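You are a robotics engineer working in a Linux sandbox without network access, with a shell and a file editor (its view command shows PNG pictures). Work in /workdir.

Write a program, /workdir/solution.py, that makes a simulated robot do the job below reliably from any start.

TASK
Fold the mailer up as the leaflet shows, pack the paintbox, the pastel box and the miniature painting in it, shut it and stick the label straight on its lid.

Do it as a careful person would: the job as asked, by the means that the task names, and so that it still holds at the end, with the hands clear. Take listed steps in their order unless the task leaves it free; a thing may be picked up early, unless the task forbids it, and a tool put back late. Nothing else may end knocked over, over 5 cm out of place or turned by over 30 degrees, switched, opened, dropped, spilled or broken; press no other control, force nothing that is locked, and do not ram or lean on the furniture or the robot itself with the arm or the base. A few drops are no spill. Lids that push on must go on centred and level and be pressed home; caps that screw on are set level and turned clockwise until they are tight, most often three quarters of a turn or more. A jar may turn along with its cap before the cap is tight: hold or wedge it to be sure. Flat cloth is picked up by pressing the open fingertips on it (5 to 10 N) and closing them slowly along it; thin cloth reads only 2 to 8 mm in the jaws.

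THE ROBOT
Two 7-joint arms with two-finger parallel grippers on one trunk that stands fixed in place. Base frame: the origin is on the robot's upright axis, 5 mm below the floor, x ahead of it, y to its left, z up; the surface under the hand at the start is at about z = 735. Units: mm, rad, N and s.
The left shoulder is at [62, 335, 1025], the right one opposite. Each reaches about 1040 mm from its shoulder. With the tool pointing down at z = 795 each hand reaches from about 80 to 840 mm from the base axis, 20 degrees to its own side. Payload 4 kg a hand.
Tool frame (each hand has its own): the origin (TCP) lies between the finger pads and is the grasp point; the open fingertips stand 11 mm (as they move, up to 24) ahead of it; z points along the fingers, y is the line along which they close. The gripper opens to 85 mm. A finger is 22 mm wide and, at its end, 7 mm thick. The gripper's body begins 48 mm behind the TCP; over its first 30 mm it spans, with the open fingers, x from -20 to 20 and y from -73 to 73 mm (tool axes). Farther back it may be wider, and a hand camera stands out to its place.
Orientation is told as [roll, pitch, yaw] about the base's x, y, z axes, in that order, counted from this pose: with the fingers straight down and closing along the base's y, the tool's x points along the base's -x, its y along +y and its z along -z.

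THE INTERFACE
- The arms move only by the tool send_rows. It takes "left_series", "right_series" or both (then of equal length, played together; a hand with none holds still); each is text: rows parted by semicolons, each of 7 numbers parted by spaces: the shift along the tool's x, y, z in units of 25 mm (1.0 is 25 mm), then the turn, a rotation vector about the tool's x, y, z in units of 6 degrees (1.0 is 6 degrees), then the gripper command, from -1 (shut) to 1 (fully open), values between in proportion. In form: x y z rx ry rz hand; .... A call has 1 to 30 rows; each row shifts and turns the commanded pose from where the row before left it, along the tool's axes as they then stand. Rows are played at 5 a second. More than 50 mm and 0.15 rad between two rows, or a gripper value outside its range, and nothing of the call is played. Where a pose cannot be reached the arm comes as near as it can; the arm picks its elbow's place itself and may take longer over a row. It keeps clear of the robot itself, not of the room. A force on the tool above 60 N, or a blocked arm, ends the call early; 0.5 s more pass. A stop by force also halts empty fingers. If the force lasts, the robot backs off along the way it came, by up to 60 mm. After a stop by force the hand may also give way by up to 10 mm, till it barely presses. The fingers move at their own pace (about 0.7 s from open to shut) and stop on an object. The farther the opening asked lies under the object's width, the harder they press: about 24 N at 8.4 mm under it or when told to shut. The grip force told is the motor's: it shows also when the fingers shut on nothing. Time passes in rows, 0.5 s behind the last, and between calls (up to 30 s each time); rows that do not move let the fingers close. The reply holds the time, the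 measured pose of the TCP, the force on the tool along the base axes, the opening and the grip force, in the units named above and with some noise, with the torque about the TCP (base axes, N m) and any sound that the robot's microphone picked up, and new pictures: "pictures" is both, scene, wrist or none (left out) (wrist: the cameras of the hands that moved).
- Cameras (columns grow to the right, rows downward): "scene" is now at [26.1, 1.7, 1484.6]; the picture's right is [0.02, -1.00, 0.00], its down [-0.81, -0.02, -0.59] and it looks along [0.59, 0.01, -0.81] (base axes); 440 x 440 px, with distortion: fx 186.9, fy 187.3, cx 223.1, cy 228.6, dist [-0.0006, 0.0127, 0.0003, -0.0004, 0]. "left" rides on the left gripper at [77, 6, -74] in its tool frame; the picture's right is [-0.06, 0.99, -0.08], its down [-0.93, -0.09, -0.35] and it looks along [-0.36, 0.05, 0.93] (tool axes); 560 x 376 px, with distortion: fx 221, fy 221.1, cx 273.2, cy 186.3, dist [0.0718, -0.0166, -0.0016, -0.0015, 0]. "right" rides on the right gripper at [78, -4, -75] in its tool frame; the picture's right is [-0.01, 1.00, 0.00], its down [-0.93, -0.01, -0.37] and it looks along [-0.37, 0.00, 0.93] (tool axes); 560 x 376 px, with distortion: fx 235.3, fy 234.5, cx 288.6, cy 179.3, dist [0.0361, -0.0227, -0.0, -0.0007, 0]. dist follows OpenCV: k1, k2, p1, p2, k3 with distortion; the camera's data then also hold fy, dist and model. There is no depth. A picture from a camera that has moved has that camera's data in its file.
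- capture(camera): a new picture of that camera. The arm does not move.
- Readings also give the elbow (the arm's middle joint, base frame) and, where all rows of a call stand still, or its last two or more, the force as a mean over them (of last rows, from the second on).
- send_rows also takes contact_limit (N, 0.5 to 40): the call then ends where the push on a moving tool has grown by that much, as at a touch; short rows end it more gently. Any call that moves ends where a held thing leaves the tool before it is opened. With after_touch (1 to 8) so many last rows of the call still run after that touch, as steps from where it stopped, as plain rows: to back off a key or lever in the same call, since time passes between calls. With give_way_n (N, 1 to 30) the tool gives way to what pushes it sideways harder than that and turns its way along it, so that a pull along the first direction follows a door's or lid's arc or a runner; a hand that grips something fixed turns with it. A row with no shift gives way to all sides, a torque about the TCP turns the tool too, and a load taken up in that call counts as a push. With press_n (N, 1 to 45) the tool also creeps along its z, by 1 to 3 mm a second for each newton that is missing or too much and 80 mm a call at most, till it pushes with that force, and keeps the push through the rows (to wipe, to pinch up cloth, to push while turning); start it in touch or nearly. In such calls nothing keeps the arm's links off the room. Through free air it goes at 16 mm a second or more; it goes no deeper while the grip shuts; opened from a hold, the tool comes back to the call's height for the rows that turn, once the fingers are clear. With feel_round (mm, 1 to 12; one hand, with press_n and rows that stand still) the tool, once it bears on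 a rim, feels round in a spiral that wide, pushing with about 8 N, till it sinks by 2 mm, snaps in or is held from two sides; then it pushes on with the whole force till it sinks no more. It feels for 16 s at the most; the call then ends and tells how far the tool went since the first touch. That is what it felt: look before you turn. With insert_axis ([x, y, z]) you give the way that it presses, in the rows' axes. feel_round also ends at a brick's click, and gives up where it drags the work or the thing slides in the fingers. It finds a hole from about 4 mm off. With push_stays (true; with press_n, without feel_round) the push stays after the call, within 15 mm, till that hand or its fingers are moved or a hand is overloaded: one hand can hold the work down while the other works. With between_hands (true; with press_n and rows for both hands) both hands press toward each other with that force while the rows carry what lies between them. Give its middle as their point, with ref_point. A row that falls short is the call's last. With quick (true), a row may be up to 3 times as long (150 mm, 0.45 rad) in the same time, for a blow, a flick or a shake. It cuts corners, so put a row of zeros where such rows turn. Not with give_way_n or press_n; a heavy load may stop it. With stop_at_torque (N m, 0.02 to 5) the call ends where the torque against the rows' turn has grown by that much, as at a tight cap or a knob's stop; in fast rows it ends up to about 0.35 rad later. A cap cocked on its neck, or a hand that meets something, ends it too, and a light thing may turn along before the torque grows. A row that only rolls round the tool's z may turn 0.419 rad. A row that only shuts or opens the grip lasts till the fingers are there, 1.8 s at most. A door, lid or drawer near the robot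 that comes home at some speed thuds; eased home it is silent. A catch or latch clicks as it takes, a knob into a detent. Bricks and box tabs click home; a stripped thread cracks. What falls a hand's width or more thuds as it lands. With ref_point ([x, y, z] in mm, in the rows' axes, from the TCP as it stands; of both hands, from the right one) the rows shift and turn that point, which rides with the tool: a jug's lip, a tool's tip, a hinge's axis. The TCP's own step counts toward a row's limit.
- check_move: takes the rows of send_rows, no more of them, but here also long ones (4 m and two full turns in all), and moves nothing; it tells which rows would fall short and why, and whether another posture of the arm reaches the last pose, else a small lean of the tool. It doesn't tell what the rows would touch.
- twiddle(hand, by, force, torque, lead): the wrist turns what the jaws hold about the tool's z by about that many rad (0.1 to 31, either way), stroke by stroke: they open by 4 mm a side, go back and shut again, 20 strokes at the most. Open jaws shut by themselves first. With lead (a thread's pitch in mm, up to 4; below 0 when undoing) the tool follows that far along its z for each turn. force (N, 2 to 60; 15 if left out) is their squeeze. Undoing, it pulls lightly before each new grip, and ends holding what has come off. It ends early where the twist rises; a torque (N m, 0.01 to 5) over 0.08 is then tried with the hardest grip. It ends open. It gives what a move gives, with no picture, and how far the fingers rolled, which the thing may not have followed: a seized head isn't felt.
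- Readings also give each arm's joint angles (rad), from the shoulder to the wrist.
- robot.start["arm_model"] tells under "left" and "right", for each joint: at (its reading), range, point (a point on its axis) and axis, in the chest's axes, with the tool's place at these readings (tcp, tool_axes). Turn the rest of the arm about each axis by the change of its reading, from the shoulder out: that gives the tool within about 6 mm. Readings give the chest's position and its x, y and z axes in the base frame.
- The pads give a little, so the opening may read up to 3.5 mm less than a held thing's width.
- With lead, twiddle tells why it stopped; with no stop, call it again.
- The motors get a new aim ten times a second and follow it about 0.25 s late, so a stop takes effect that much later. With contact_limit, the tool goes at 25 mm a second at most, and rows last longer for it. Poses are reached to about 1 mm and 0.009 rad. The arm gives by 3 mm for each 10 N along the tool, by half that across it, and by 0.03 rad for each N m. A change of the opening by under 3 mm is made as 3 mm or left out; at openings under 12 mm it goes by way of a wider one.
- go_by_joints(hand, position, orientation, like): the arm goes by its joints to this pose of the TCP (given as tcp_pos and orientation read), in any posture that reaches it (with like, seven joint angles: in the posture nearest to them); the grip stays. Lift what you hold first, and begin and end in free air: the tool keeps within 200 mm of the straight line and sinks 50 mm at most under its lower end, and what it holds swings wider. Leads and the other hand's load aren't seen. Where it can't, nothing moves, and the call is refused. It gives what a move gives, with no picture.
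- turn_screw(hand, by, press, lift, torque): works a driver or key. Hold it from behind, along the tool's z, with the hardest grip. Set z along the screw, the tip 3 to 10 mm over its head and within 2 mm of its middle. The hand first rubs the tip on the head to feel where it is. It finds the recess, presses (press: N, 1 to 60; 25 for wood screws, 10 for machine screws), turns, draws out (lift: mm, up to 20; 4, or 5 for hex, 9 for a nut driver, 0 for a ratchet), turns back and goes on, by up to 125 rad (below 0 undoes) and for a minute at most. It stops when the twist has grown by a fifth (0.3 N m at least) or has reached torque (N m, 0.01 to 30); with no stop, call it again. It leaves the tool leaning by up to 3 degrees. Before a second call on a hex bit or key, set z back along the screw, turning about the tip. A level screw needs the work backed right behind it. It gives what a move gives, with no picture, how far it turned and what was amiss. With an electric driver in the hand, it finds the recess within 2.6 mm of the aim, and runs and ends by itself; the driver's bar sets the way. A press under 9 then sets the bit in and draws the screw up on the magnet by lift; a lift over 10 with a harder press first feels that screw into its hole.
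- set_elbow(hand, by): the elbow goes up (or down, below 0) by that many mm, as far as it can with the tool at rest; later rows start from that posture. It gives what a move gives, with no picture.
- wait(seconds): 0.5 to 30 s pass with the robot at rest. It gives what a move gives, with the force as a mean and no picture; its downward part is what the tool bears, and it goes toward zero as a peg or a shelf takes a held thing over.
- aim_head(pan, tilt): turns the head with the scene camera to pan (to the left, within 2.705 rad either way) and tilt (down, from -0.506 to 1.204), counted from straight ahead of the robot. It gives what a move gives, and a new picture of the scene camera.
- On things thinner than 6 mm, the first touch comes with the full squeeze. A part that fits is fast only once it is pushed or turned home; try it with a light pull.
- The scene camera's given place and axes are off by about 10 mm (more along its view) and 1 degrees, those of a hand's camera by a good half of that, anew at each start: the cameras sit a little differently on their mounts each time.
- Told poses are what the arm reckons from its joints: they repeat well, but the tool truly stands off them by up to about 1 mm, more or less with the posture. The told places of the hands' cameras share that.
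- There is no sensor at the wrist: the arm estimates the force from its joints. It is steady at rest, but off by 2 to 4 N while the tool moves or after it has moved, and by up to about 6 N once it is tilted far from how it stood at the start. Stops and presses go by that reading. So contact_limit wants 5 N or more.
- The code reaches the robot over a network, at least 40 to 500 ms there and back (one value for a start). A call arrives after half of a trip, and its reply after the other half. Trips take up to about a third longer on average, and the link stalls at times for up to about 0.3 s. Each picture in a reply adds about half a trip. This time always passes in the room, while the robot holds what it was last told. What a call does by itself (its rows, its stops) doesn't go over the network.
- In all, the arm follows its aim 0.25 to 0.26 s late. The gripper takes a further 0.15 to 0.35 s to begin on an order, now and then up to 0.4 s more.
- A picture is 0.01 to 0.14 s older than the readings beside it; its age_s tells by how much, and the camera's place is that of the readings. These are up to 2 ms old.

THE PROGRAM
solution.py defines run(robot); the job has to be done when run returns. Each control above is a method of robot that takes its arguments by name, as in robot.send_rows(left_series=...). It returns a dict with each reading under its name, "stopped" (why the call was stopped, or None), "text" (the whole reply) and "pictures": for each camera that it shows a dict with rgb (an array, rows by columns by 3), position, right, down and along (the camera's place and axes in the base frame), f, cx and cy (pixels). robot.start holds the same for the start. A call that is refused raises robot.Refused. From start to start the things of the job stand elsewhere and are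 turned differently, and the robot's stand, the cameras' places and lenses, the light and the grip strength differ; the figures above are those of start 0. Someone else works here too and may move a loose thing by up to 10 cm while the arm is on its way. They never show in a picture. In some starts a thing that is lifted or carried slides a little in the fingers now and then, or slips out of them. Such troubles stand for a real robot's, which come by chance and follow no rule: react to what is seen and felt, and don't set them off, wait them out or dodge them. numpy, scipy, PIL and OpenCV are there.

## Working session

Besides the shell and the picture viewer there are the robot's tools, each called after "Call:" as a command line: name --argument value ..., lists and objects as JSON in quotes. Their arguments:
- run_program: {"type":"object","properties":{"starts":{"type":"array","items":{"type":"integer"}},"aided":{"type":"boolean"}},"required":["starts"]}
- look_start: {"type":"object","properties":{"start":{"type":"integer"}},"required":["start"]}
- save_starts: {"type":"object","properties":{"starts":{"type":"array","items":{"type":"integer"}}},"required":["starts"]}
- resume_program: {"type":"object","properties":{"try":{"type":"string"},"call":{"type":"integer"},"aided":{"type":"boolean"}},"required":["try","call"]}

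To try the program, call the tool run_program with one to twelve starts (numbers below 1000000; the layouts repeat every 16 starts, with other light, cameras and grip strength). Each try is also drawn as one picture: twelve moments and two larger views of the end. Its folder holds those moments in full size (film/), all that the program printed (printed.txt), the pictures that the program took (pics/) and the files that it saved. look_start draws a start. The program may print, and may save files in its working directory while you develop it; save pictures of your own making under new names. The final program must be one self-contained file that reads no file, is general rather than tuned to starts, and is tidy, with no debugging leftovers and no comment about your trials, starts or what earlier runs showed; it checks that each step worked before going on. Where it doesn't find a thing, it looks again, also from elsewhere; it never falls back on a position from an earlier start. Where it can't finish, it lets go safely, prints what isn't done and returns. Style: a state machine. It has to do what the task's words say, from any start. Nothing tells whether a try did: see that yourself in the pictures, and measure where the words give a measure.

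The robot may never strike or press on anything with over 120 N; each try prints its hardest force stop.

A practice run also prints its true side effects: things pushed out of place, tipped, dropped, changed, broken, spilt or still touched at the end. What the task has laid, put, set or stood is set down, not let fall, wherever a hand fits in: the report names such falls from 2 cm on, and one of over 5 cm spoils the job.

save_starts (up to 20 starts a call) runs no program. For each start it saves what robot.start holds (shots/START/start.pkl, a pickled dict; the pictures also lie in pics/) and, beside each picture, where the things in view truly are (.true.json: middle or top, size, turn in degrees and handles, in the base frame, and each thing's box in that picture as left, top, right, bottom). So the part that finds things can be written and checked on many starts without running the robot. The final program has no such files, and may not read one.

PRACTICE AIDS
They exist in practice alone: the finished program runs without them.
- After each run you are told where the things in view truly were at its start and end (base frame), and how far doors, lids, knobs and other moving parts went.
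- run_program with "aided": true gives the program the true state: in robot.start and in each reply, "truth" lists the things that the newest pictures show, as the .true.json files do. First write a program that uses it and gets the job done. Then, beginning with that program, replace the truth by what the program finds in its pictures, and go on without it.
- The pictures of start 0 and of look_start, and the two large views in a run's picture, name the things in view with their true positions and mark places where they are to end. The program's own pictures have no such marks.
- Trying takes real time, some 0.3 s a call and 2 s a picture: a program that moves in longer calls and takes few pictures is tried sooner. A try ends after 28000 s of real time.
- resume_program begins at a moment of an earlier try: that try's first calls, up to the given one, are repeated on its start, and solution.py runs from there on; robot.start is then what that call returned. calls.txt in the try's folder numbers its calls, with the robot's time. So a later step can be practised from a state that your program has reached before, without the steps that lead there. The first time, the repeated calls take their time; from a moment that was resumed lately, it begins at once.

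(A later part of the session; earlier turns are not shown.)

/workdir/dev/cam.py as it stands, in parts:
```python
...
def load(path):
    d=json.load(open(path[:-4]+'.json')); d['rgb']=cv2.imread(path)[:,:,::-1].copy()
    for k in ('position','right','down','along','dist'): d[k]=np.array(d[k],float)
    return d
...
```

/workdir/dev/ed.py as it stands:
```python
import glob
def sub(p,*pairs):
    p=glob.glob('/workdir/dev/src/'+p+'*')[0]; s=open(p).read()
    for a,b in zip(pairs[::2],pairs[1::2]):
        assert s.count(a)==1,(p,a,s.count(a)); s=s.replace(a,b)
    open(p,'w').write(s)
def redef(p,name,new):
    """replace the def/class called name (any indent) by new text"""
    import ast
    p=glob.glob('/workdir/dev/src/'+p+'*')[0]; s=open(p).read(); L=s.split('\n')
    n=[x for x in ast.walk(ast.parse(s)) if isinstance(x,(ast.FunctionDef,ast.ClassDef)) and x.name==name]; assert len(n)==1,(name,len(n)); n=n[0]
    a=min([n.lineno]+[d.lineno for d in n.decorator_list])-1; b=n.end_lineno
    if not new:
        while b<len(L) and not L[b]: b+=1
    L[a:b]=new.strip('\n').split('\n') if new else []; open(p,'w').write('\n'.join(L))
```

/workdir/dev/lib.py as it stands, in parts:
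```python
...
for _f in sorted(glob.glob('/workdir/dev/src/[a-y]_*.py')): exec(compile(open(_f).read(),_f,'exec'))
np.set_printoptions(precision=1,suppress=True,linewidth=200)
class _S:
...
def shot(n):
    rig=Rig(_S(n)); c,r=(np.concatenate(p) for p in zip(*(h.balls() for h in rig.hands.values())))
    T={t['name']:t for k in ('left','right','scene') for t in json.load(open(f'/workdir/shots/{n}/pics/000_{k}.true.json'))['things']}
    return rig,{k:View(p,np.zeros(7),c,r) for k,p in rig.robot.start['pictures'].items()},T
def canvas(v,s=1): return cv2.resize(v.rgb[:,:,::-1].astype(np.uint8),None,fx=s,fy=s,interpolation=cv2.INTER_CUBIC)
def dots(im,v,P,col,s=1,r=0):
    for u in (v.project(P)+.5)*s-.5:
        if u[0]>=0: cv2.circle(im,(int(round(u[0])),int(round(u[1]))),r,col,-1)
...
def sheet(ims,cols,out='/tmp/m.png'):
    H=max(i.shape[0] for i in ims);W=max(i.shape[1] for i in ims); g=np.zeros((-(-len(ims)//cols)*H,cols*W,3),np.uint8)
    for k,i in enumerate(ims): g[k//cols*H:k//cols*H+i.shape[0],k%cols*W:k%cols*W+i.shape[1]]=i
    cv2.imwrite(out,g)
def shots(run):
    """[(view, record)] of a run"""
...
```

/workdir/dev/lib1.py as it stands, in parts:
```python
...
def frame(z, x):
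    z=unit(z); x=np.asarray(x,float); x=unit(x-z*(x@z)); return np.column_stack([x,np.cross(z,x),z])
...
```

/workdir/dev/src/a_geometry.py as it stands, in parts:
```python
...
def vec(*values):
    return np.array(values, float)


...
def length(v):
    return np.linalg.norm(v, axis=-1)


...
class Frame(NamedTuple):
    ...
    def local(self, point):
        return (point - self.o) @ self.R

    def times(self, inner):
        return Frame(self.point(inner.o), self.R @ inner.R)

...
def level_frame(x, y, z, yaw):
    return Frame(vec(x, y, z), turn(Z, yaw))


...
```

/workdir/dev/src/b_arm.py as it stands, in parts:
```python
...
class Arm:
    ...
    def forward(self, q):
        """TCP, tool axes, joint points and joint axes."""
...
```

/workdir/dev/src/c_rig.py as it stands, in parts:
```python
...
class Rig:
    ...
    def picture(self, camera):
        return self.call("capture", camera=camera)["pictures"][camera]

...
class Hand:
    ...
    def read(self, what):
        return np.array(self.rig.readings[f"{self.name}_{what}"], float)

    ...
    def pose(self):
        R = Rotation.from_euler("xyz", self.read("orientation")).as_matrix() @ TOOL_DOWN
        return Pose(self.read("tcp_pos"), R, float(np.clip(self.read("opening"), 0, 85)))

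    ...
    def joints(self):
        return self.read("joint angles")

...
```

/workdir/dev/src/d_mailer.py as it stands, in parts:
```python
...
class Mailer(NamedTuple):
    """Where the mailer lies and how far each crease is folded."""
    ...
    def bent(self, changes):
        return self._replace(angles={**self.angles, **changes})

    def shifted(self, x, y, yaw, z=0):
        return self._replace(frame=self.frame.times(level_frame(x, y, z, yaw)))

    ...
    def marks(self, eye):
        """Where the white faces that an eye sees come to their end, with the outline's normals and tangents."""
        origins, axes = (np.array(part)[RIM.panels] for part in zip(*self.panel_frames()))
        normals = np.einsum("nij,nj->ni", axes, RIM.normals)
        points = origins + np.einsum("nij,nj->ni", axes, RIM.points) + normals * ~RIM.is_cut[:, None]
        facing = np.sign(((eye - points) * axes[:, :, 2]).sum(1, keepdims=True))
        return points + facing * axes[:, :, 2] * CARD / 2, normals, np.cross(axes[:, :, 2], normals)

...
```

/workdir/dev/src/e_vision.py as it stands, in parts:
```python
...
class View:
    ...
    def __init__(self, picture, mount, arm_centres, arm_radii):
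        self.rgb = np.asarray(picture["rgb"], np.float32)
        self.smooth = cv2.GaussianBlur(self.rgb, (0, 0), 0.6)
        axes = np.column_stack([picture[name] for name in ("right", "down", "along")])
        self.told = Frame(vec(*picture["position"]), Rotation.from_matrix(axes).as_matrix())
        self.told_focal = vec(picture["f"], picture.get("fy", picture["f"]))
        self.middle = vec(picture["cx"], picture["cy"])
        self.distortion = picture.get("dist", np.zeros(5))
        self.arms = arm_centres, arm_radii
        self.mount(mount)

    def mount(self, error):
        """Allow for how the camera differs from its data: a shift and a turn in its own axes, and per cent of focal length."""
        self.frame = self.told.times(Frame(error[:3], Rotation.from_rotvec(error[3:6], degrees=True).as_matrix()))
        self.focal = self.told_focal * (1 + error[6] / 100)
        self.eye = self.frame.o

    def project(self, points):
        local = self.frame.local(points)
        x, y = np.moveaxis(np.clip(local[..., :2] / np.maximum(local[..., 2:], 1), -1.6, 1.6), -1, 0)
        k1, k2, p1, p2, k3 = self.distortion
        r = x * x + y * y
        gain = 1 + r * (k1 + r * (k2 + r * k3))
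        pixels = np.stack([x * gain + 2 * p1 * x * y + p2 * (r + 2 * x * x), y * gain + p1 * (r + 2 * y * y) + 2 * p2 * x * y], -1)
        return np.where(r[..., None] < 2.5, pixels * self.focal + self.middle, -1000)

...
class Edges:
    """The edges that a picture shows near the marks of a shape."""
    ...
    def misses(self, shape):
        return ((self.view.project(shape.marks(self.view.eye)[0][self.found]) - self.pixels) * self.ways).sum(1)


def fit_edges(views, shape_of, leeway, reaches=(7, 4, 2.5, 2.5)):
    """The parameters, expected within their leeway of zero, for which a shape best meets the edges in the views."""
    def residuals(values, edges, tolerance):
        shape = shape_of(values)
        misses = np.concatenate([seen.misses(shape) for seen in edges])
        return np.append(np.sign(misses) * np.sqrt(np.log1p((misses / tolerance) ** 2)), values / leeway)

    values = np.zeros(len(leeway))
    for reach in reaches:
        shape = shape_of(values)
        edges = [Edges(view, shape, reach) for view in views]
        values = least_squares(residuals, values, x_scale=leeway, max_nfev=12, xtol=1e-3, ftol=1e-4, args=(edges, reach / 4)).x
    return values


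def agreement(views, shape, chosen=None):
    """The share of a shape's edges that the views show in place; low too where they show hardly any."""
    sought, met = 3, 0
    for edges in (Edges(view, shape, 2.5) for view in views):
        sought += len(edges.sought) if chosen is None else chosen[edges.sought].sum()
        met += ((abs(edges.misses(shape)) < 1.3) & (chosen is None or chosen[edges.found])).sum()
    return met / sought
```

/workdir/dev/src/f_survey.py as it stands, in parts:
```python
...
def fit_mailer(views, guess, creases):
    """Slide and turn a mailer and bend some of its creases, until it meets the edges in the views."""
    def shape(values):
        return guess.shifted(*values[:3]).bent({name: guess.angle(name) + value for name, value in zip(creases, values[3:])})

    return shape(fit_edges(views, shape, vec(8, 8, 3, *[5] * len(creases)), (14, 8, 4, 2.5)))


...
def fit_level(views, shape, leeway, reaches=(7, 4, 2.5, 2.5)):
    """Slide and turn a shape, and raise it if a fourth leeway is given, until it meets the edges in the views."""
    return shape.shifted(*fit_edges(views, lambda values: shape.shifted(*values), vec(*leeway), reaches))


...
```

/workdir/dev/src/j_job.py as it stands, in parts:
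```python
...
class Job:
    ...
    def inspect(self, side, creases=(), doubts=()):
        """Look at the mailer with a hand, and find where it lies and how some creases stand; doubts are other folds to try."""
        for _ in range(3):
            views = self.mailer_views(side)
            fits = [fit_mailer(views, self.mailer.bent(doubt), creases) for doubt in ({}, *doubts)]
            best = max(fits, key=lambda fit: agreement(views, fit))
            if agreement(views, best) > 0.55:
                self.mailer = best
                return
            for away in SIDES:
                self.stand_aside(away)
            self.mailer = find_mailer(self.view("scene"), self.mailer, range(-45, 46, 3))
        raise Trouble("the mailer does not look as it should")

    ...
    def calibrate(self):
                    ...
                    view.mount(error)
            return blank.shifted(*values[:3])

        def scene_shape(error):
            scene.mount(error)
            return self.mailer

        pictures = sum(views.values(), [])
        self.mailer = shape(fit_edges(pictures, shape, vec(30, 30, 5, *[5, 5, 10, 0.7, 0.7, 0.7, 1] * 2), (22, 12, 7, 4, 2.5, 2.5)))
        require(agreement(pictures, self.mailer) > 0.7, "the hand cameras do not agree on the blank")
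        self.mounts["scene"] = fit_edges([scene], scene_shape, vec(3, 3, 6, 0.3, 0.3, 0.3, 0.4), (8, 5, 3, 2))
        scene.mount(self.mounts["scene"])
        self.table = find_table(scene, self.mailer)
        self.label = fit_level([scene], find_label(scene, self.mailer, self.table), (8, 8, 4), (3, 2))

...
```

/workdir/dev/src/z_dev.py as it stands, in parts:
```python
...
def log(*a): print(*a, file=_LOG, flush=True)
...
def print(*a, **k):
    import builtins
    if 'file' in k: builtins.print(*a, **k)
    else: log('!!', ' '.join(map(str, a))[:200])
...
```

View /tmp/m.png

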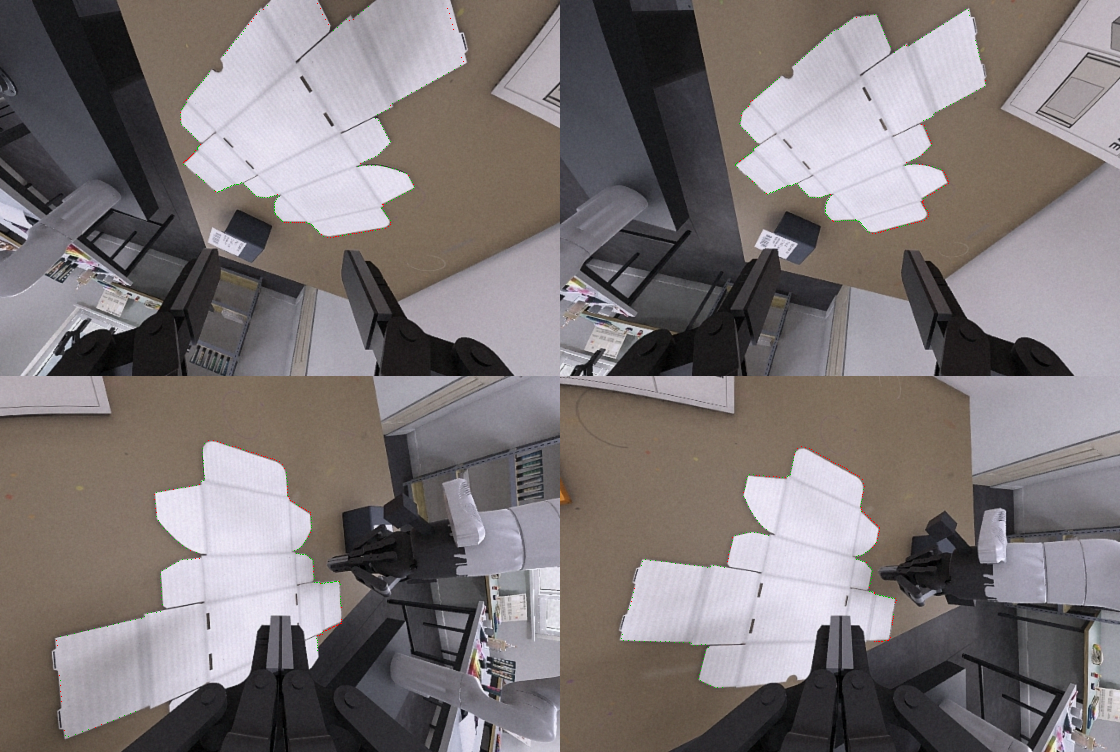

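```bash
cd /workdir && python3 - <<'E'
exec(open('/workdir/dev/lib.py').read())
for run,lim in (('056_start32',106),('056_start34',118),('056_start38',113)):
    S=shots(run); blank=[r for v,r in S if r['n']<=lim][-1]['job']['mailer']; M=S[-1][1]['job']['mounts']
    H=[(v,r) for v,r in S if r['camera']!='scene' and r['n']<=lim]; cal=H[:6]; ob=H[-2:]
    for v,r in cal: v.mount(M[r['camera']])
    print(run,M['right'],M['left'],[(r['camera'][0],round(agreement([v],blank),2)) for v,r in cal+ob])
    def shape(p):
        for v,r in cal+ob: v.mount(p[4:11] if r['camera']=='right' else p[11:])
        return blank.shifted(*p[:4])
    for zl in (0.001,3):
        p=fit_edges([v for v,r in cal+ob],shape,vec(30,30,5,zl,*[5,5,10,.7,.7,.7,1]*2),(22,12,7,4,2.5,2.5)); m=shape(p)
        print('  ',p,[round(agreement([v],m),2) for v,r in cal+ob])
    if '32' in run:
        ims=[]
        for v,r in cal[3:]+ob[:1]:
            e=Edges(v,m,2.5); P=m.marks(v.eye)[0]; im=canvas(v); dots(im,v,P[e.sought],(0,0,255)); dots(im,v,P[e.found[abs(e.misses(m))<1.3]],(0,200,0)); ims.append(im)
        sheet(ims,2); print(v.distortion,v.told_focal)
E
sed 's/np.float64//g' /dev/null
```

```text
056_start32 [-1.3 -2.1 10.4  0.4 -0.2 -0.4 -0.1] [ -1.8  -6.7 -11.9  -0.3   0.1  -1.3   4.3] [('r', np.float64(0.7)), ('r', np.float64(0.94)), ('r', np.float64(0.92)), ('l', np.float64(0.87)), ('l', np.float64(0.84)), ('l', np.float64(0.43)), ('l', np.float64(0.43)), ('l', np.float64(0.43))]
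   [-1.1 -0.2 -0.5  0.  -1.5 -3.2 10.7  0.3 -0.3  0.1 -0.2  1.  -7.7 -4.5 -0.5 -0.5 -0.6  1.7] [np.float64(0.77), np.float64(0.95), np.float64(0.87), np.float64(0.74), np.float64(0.86), np.float64(0.18), np.float64(0.87), np.float64(0.93)]
   [-1.1 -0.2 -0.5  0.2 -1.4 -3.2 10.8  0.2 -0.3  0.1 -0.3  1.1 -7.8 -5.1 -0.6 -0.5 -0.6  1.8] [np.float64(0.77), np.float64(0.95), np.float64(0.88), np.float64(0.73), np.float64(0.9), np.float64(0.19), np.float64(0.84), np.float64(0.93)]
[0.0434, -0.0165, 0.001, 0.0008, 0] [200.8 200.3]
056_start34 [ -4.6   2.  -10.6   0.3  -0.5   0.   -1.2] [-0.9 -0.7  0.1  0.3 -0.1  0.4 -0.4] [('r', np.float64(0.88)), ('r', np.float64(0.98)), ('r', np.float64(0.85)), ('l', np.float64(0.98)), ('l', np.float64(0.97)), ('l', np.float64(0.98)), ('l', np.float64(0.9)), ('l', np.float64(0.95))]
   [  0.1  -0.    0.1  -0.   -4.6   2.  -10.4   0.3  -0.5  -0.   -1.2  -1.   -0.9  -1.    0.3  -0.    0.3   0. ] [np.float64(0.89), np.float64(0.98), np.float64(0.79), np.float64(0.98), np.float64(0.97), np.float64(0.97), np.float64(0.94), np.float64(0.94)]
   [  0.    0.    0.1  -0.7  -4.4   2.2 -11.6   0.3  -0.5  -0.1  -0.7  -0.9  -1.1  -1.3   0.3  -0.1   0.3   0.3] [np.float64(0.93), np.float64(0.98), np.float64(0.92), np.float64(0.97), np.float64(0.96), np.float64(0.98), np.float64(0.95), np.float64(0.97)]
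056_start38 [-4.7  3.6 -2.5 -0.1  0.5 -0.1  0.2] [-1.2 -1.6  0.8 -0.4  0.5 -0.1  0.5] [('l', np.float64(0.98)), ('l', np.float64(0.98)), ('l', np.float64(0.97)), ('r', np.float64(0.97)), ('r', np.float64(0.98)), ('r', np.float64(0.97)), ('r', np.float64(0.96)), ('r', np.float64(0.97))]
   [-0.  -0.  -0.   0.  -4.9  3.4 -1.9 -0.1  0.5 -0.  -0.  -1.2 -1.6  0.8 -0.4  0.5 -0.1  0.5] [np.float64(0.97), np.float64(0.98), np.float64(0.97), np.float64(0.98), np.float64(0.97), np.float64(0.97), np.float64(0.96), np.float64(0.97)]
   [-0.1 -0.  -0.1  0.2 -5.   3.5 -1.5 -0.1  0.5  0.  -0.2 -1.2 -1.5  1.  -0.4  0.5 -0.   0.3] [np.float64(0.98), np.float64(0.98), np.float64(0.97), np.float64(0.97), np.float64(0.96), np.float64(0.97), np.float64(0.96), np.float64(0.96)]
```

```bash
cd /workdir && sed -i 's/^np.set_printoptions(precision=1,suppress=True,linewidth=200)/np.set_printoptions(precision=1,suppress=True,linewidth=200,legacy="1.25")/' dev/lib.py; cat > dev/g.sh <<'E'
#!/bin/bash
# g.sh RUN FROM TO : verbose log lines
awk -v a=$2 -v b=$3 '/^    \./{n=substr($1,2)+0} n>=a&&n<=b' /workdir/runs/$1/log.txt | sed 's/  */ /g;s/\[ /[/g;s/\. \]/]/g;s/\. / /g' | cut -c1-${W:-170}
E
chmod +x dev/g.sh; python3 - <<'E'
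exec(open('/workdir/dev/lib.py').read())
S=shots('056_start32'); blank=[r for v,r in S if r['n']<=106][-1]['job']['mailer']; ims=[]
for v,r in S[:9]:
    if r['camera']=='left':
        v.mount(vec(1,-7.7,-4.5,-.5,-.5,-.6,1.7)); m=fit_level([v],blank,(20,20,5,20),(14,8,4,2.5)); h=r['rig'].hands[-1]
        print(r['n'],r['truth']['mailer']['centre'],m.frame.o,m.frame.yaw,agreement([v],m),Frame(h.pose.p,h.pose.R).local(v.told.o),h.joints, (h.arm.forward(h.joints[None])[0]-h.pose.p)[0])
        e=Edges(v,blank,2.5); P=blank.marks(v.eye)[0]; im=canvas(v); dots(im,v,P[e.sought],(0,0,255)); ims.append(im[:,60:500])
sheet(ims,3)
E
dev/g.sh 056_start32 20 42
```

```text
21 [557.0, 91.0, 737.0] [557.1  89.8 737.4] -127.58513140360054 0.9601328903654485 [ 78.2   2.1 -77. ] [ 0.5  0.4 -0.1  1.8  0.2  0.6 -1.3] [-0.2 -1.  -0.3]
24 [557.0, 91.0, 737.0] [558.3  90.8 737.8] -127.39875163331229 0.96875 [ 78.3   2.3 -77.1] [ 0.1  0.4 -0.6  1.8  0.5  0.6  0.2] [-0.4 -0.2 -0.8]
27 [557.0, 91.0, 737.0] [561.3  91.6 738. ] -127.0890074811838 0.8641114982578397 [ 78.4   2.1 -77.2] [-0.3  1.  -1.2  1.   0.5  1.4  2.1] [ 0.1 -0.2 -0.2]
 .20 t54 w look:1547
 .22 t57 s look:1546 l[23.2 -20.7 225.1] F[0 3 -1] g85.0 s0.72
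 .23 t58 w look:1547
 .25 t62 s look:1546 l[-74 19.4 230.3] F[2 3 -1] g85.0 s0.63
 .26 t63 w look:1547
 .28 t65 s calibrate:1633 l[-0.7 -0.2 96.5] F[-2 2 0] g0.0 s0.91
 .29 t67 s calibrate:1635 l[0.6 -0.9 34.3] F[2 2 0] g0.0 s1.04
 .30 t68 s calibrate:1636 l[0.1 -0.2 32.4] F[2 2 1] g0.0 s1.04
 .31 t69 s calibrate:1636 l[-0.2 0.1 29.1] F[0 1 1] g0.0 s1.05
 .32 t70 s calibrate:1636 l[-0.1 -0.2 26.6] F[0 1 1] g0.0 s1.05
 .33 t71 s calibrate:1636 l[0.3 -0.7 24.2] F[1 3 1] g0.0 s1.06
 .34 t72 s calibrate:1636 l[0.1 -0.6 22.1] F[-1 2 0] g0.0 s1.06
 .35 t73 s calibrate:1636 l[-0.1 -0.4 19.5] F[0 3 0] g0.0 s1.07
 .36 t74 s calibrate:1636 l[-0.2 -0.4 17] F[-1 2 0] g0.0 s1.07
 .37 t75 s calibrate:1636 l[-0.1 -0.4 14.5] F[0 1 0] g0.0 s1.08
 .38 t76 s calibrate:1636 l[-0.2 -0.3 11.9] F[-1 2 0] g0.0 s1.08
 .39 t77 s calibrate:1636 l[-0.2 -0.3 10.2] F[-1 1 2] g0.0 s1.08
 .40 t78 s calibrate:1636 l[-0.2 -0.3 10.1] F[-1 0 6] g0.0 s1.08
 .41 t78 s withdraw:1508 l[-0.4 0.6 10.2] F[-1 1 1] g0.0 s1.08
 .42 t80 s withdraw:1511 l[-1.4 0.1 80.8] F[1 1 -1] g0.0 s0.95
== PLAN #42 t80 cpu8
```

View /tmp/m.png

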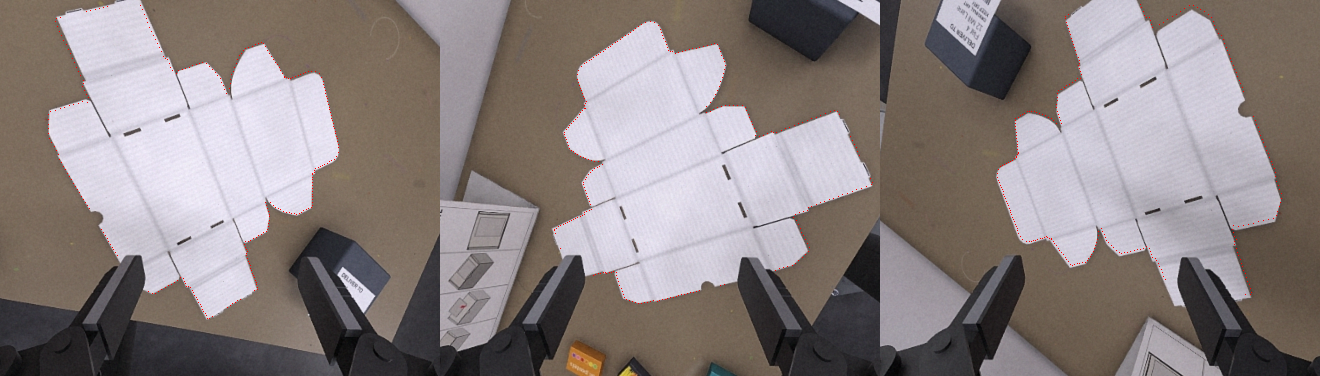

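```bash
cd /workdir && python3 - <<'E'
exec(open('dev/ed.py').read())
redef('e_','mount','''
    def mount(self, error):
        """Allow for how the camera differs from its data: a shift and a turn in its own axes, per cent of focal length,
        pixels of the picture's middle, and hundredths of radial distortion."""
        self.frame = self.told.times(Frame(error[:3], Rotation.from_rotvec(error[3:6], degrees=True).as_matrix()))
        self.focal = self.told_focal * (1 + error[6] / 100)
        self.middle = self.told_middle + error[7:9]
        self.distortion = self.told_distortion + vec(error[9] / 100, 0, 0, 0, 0)
        self.eye = self.frame.o
''')
sub('e_','self.middle = vec(picture','self.told_middle = vec(picture','self.distortion = picture.get','self.told_distortion = picture.get')
sub('j_','np.zeros(7)','np.zeros(10)')
s=open('dev/lib.py').read().replace('np.zeros(7)','np.zeros(10)').replace(',0][:7]',',0,0,0,0][:10]'); open('dev/lib.py','w').write(s)
E
python3 - <<'E'
exec(open('/workdir/dev/lib.py').read())
for run,lim in (('056_start32',106),('056_start33',118),('056_start34',118),('056_start38',113)):
    S=shots(run); blank=[r for v,r in S if r['n']<=lim][-1]['job']['mailer']
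    H=[(v,r) for v,r in S if r['camera']!='scene' and r['n']<=lim]; cal=H[:6]; ob=H[-2:]
    def shape(p):
        for v,r in cal+ob: v.mount(p[3:13] if r['camera']=='right' else p[13:])
        return blank.shifted(*p[:3])
    for use in (cal,cal+ob):
        p=fit_edges([v for v,r in use],shape,vec(30,30,5,*[5,5,10,.7,.7,.7,1,2,2,.5]*2),(22,12,7,4,2.5,2.5)); m=shape(p)
        print(run[-2:],' '.join(str(p[3:]).split()),[round(agreement([v],m),2) for v,r in cal+ob])
E
```

```text
32 [ -1.7 -1.6 11.3 0.4 -0.3 -0.4 -0.3 -0.5 0.5 -0.2 -1.6 -6.1 -11. -0.4 0. -1.2 4. -0.1 0.9 -0.1] [0.68, 0.96, 0.93, 0.91, 0.9, 0.41, 0.43, 0.49]
32 [-2.6 -3.4 12.5 0.2 -0.4 0.2 -0.7 -1.3 -0.2 -0. 1.4 -7.4 -2. -0.6 -0.5 -0.6 1.1 0.2 0.6 -0.7] [0.76, 0.97, 0.92, 0.71, 0.85, 0.21, 0.92, 0.95]
33 [-1.5 -3.2 -0.4 -0.1 0.4 0.2 0.5 -0.7 0. 0.1 1. -5.1 5.1 0. -0. -0.1 0.4 -0.4 -0.5 0.2] [0.97, 0.91, 0.92, 0.98, 0.98, 0.98, 0.88, 0.96]
33 [-1.8 -2.9 -0.1 -0.1 0.4 0.1 0.5 -0.9 0.2 -0.1 1. -5.1 5.2 0. -0. -0.1 0.4 -0.4 -0.4 0.1] [0.96, 0.91, 0.92, 0.98, 0.98, 0.98, 0.93, 0.98]
34 [ -5. 1.8 -10.2 0.3 -0.6 0. -1.2 -0.5 -0.4 -0.2 -0.3 -1.9 1.3 0.3 -0. 0.4 -0.6 0.4 -0.8 -0.4] [0.89, 0.98, 0.9, 0.97, 0.98, 0.98, 0.95, 0.95]
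34 [ -5. 1.8 -10.1 0.3 -0.5 -0. -1.2 -0.5 -0.4 -0.2 -1. -1.8 0.7 0.3 -0. 0.4 -0.3 0. -0.7 -0.4] [0.88, 0.98, 0.88, 0.97, 0.98, 0.98, 0.96, 0.96]
38 [-3.8 3.2 -2. -0. 0.5 -0.1 0. 0.5 -0.5 -0.1 -1.7 -1.9 0.5 -0.4 0.5 -0.1 0.5 -0.3 -0.3 0.2] [0.98, 0.97, 0.96, 0.97, 0.98, 0.97, 0.91, 0.95]
38 [-4.9 3.2 -1.1 -0.1 0.5 -0.1 -0.2 -0.2 -0.2 -0.2 -1.7 -1.9 0.3 -0.4 0.5 -0.1 0.6 -0.3 -0.3 0.2] [0.98, 0.98, 0.96, 0.97, 0.98, 0.97, 0.96, 0.96]
```

```bash
cd /workdir && python3 - <<'E'
exec(open('/workdir/dev/lib.py').read())
S=shots('056_start32'); z=737
for cam in ('left','right'):
  H=[(v,r) for v,r in S if r['camera']==cam and (r['n']<30 or 100<r['n']<145)]
  B=[Mailer(level_frame(557.3,91,z-1,-127.2),{}),Mailer(level_frame(459,125,z-1,-104),{})]; bl=[B[r['n']>110] for v,r in H]
  for (v,r),b in zip(H,bl):
    def shape(p): v.mount(np.r_[p,0,0,0]); return b
    p=fit_edges([v],shape,vec(10,10,10,2,2,2,2),(22,12,7,4,2.5,2.5)); shape(p)
    print(cam,r['n'],p,round(agreement([v],b),2),r['rig'].hands[1 if cam=='right' else -1].joints,json.load(open(r['file'][:-4]+'.json')).get('age_s'))
E
```

```text
left 21 [-2.2 -8.1 -0.9 -0.3 -0.2 -0.9  0.8] 0.98 [ 0.5  0.4 -0.1  1.8  0.2  0.6 -1.3] 0.034
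left 24 [-2.  -6.9  2.9 -0.5  0.1 -0.7 -0.1] 0.98 [ 0.1  0.4 -0.6  1.8  0.5  0.6  0.2] 0.018
left 27 [-1.2 -7.3  4.8  0.2  0.2 -0.6 -1. ] 0.97 [-0.3  1.  -1.2  1.   0.5  1.4  2.1] 0.034
left 102 [-1.1 -8.   1.9 -0.4 -0.2 -0.6 -0. ] 0.97 [ 0.2  0.8  0.5  0.9 -0.7  1.7 -1.7] 0.039
left 105 [-1.3 -7.7  1.2 -0.4 -0.2 -0.6  0.1] 0.97 [ 0.4  0.6  0.6  1.2 -0.6  1.5 -1.8] 0.038
left 118 [-1.3 -8.9  0.3 -0.3  0.  -0.4 -0. ] 0.97 [-0.4  0.5 -0.1  1.8 -0.9  1.   1. ] 0.039
left 121 [-1.1 -8.7  0.1 -0.3  0.1 -0.4  0.1] 0.98 [-0.2  0.2 -0.1  2.  -0.9  0.8  0.6] 0.029
left 128 [-2.1 -8.6 -0.  -0.1 -0.  -0.5 -0. ] 0.98 [-0.8  0.5 -0.2  2.  -0.9  1.1  1.6] 0.035
left 131 [-1.  -8.6 -1.8 -0.6  0.2 -0.5  0.6] 0.97 [-0.8 -0.2 -0.8  2.2 -0.6  0.7 -0.5] 0.046
left 136 [-1.9 -8.7  0.2 -0.1  0.  -0.5 -0.1] 0.99 [-0.8  0.5 -0.3  2.  -0.9  1.   1.6] 0.022
left 139 [-1.  -8.4 -1.8 -0.6  0.2 -0.5  0.7] 0.98 [-0.8 -0.2 -0.8  2.2 -0.6  0.7 -0.5] 0.042
left 144 [-1.9 -8.7  0.1 -0.1  0.  -0.5 -0.1] 0.98 [-0.8  0.5 -0.3  2.  -0.9  1.1  1.6] 0.04
right 10 [-3.2 -4.   8.7  0.2 -0.2 -0.   0.7] 0.97 [ 0.5  0.4 -0.2  1.7  0.4  0.6 -1.6] 0.023
right 13 [-2.5 -3.4  9.3  0.3 -0.2  0.   0.6] 0.97 [ 0.1  0.5 -0.7  1.8  0.7  0.5 -0.1] 0.049
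right 16 [-1.5 -3.   9.8  0.3 -0.1  0.   0.4] 0.97 [-0.3  1.1 -1.4  1.1  0.7  1.4  1.9] 0.042
```

```bash
cd /workdir && python3 - <<'E'
exec(open('dev/ed.py').read())
redef('e_','mount','''
    def mount(self, error):
        """Allow for how the camera differs from its data: a shift and a turn in its own axes, and per cent of focal length."""
        self.frame = self.told.times(Frame(error[:3], Rotation.from_rotvec(error[3:6], degrees=True).as_matrix()))
        self.focal = self.told_focal * (1 + error[6] / 100)
        self.eye = self.frame.o
''')
sub('e_','self.told_middle = vec(picture','self.middle = vec(picture','self.told_distortion = picture.get','self.distortion = picture.get',
'        self.mount(mount)\n','        self.play = np.zeros(3)\n        self.mount(mount)\n',
'        local = self.frame.local(points)\n        x, y = np.move','        local = self.frame.local(points) @ (np.eye(3) + np.cross(np.eye(3), np.radians(self.play)))\n        x, y = np.move')
redef('e_','fit_edges','''
def fit_edges(views, shape_of, leeway, reaches=(7, 4, 2.5, 2.5)):
    """The parameters, expected within their leeway of zero, for which a shape best meets the edges in the views.
    Each view may also turn a little, by the play in the arm's joints."""
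    def arranged(values):
        for view, play in zip(views, values[len(leeway):].reshape(-1, 3)):
            view.play = play.copy()
        return shape_of(values[:len(leeway)])

    def residuals(values, edges, tolerance):
        shape = arranged(values)
        misses = np.concatenate([seen.misses(shape) for seen in edges])
        return np.append(np.sign(misses) * np.sqrt(np.log1p((misses / tolerance) ** 2)), values / scale)

    scale = np.append(leeway, [0.08] * 3 * len(views))
    values = np.zeros(len(scale))
    for reach in reaches:
        shape = arranged(values)
        edges = [Edges(view, shape, reach) for view in views]
        values = least_squares(residuals, values, x_scale=scale, max_nfev=12, xtol=1e-3, ftol=1e-4, args=(edges, reach / 4)).x
    arranged(values)
    return values[:len(leeway)]
''')
sub('j_','np.zeros(10)','np.zeros(7)','0.7, 0.7, 0.7, 1] * 2','0.7, 0.7, 0.7, 0.3] * 2',
'''            fits = [fit_mailer(views, self.mailer.bent(doubt), creases) for doubt in ({}, *doubts)]
            best = max(fits, key=lambda fit: agreement(views, fit))
            if agreement(views, best) > 0.55:
''','''            fits = (fit_mailer(views, self.mailer.bent(doubt), creases) for doubt in ({}, *doubts))
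            score, best = max(((agreement(views, fit), fit) for fit in fits), key=lambda entry: entry[0])
            if score > 0.55:
''')
s=open('dev/lib.py').read().replace('np.zeros(10)','np.zeros(7)').replace(',0,0,0,0][:10]',',0][:7]'); open('dev/lib.py','w').write(s)
E
python3 - <<'E'
exec(open('/workdir/dev/lib.py').read())
for run,lim in (('056_start32',106),('056_start33',118),('056_start34',118),('056_start38',113)):
    S=shots(run); blank=[r for v,r in S if r['n']<=lim][-1]['job']['mailer']
    H=[(v,r) for v,r in S if r['camera']!='scene' and r['n']<=lim]; cal=H[:6]; ob=H[-2:]
    def shape(p):
        for v,r in cal+ob: v.mount(p[3:10] if r['camera']=='right' else p[10:])
        return blank.shifted(*p[:3])
    t0=time.time(); p=fit_edges([v for v,r in cal],shape,vec(30,30,5,*[5,5,10,.7,.7,.7,.3]*2),(22,12,7,4,2.5,2.5)); m=shape(p); t1=time.time()
    o=[v for v,r in ob]; m2=fit_mailer(o,m,[])
    print(run[-2:],' '.join(str(p).split()),[round(agreement([v],m),2) for v,r in cal],round(agreement(o,m2),2),m2.frame.o-m.frame.o,round(t1-t0))
E
dev/g.sh 056_start38 113 135 | grep drag; dev/g.sh 056_start33 147 162 | cut -c1-110; grep -n '^16[0-3]' runs/056_start33/calls.txt | cut -c1-300
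```

```text
32 [-1.2 0.1 -0.7 -2.1 -3.1 8.9 0.2 -0.2 0.3 0.3 -1. -7.6 0.1 -0.2 -0.1 -0.5 0.4] [0.94, 0.97, 0.97, 0.98, 0.98, 0.97] 0.97 [0.  0.8 0. ] 4
33 [ 0.1 -0.1 0.2 -0.6 -3.1 1.4 -0.1 0.4 -0. -0. 1.3 -5.1 6.2 -0.1 0. -0.3 0.2] [0.97, 0.92, 0.93, 0.98, 0.98, 0.98] 0.98 [0.7 0.2 0. ] 4
34 [ 0.3 -0. 0.1 -4.3 2.3 -14.2 0.3 -0.5 -0.1 -0.1 -0.9 -0.9 -1.6 0.3 -0. 0.3 0.2] [0.93, 0.98, 0.93, 0.98, 0.98, 0.97] 0.96 [-0.1  0.3  0. ] 3
38 [-0.3 0.2 -0.3 -4.6 3.5 -2.3 -0.1 0.4 0.2 0.1 -1.1 -1.2 2. -0.3 0.4 0.2 0.1] [0.97, 0.98, 0.98, 0.98, 0.98, 0.97] 0.97 [ 0.3 -0.4  0. ] 3
 .113 t246 s drag:1699 r[-9.1 -55 73.9] F[-1 2 -3] g0.0 s1.09
 .114 t249 s drag:1699 l[7.3 143.2 74.7] F[0 -1 0] g0.0 s0.73
 .115 t250 s drag:1701 r[-7.9 -55.7 9.3] F[1 1 -4] g0.0 s1.13 l[9 144 9.3] F[0 -2 1] g0.0 s0.71
 .116 t252 s drag:1703 r[-10 -55.6 3.2] F[-1 0 8] g0.0 s1.12 l[8.4 145.4 3.6] F[1 -1 12] g0.0 s0.70
 .117 t257 s drag:1704 r[-95.4 -10.7 3.9] F[6 -3 6] g0.0 s0.70 l[50.8 123.9 3.3] F[-6 5 15] g0.0 s1.01
 .118 t258 s drag:1705 r[-94.9 -11.1 11.5] F[0 0 -2] g0.0 s0.70 l[50.2 124.4 10.7] F[-1 -1 0] g0.0 s1.01
 .147 t292 s drag:1699 r[-46.6 133 73.9] F[0 -1 2] g0.0 s0.61
 .148 t297 s drag:1699 l[45.8 -43.1 75.1] F[1 -2 0] g0.0 s1.13
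 .149 t298 s drag:1701 r[-46.6 132.2 9.6] F[2 0 3] g0.0 s0.57 l[46.4 -44.5 10.4] F[0 -2 0] g0.0 s1.19
 .150 t300 s drag:1703 r[-47.5 132.7 3.4] F[2 -2 10] g0.0 s0.55 l[48.4 -43.8 3.8] F[2 -2 10] g0.0 s1.18
 .151 t305 s drag:1704 r[-104.1 115.3 4.9] F[3 4 8] g0.0 s0.55 l[82.2 40.1 4.5] F[-2 -5 9] g0.0 s0.81
 .152 t306 s drag:1705 r[-105.2 114.6 14.2] F[2 -1 -2] g0.0 s0.55 l[82.3 40.3 13] F[1 -1 -1] g0.0 s0.81
 .153 t307 s withdraw:1508 r[-106.6 114.4 15.4] F[2 -1 -1] g0.0 s0.54
 .154 t308 s withdraw:1511 r[-124.9 106.2 83.1] F[-1 -1 0] g0.0 s0.48
 .155 t309 s withdraw:1508 l[82.3 40.3 12.9] F[1 -1 -1] g0.0 s0.81
 .156 t311 s withdraw:1511 l[97.2 34.7 82.2] F[0 -3 0] g0.0 s0.81
 .157 t315 s look:1546 r[-3.4 99.2 217.8] F[-1 -1 -1] g0.0 s0.33
 .158 t316 w look:1547
 .160 t318 s look:1546 r[82.1 91 250.9] F[0 1 2] g0.0 s0.64
 .161 t319 w look:1547
 refused go_by_joints it found no way there; nothing moved
!! Trouble while sliding the blank into reach: go_by_joints was refused: it found no way there; nothing moved
== ALIGN_BLANK #162 t319 cpu80
160:160 318.1 s send_rows
161:161 319.3 s wait
162:162 319.5 s capture
163:163 323.7 s go_by_joints
```

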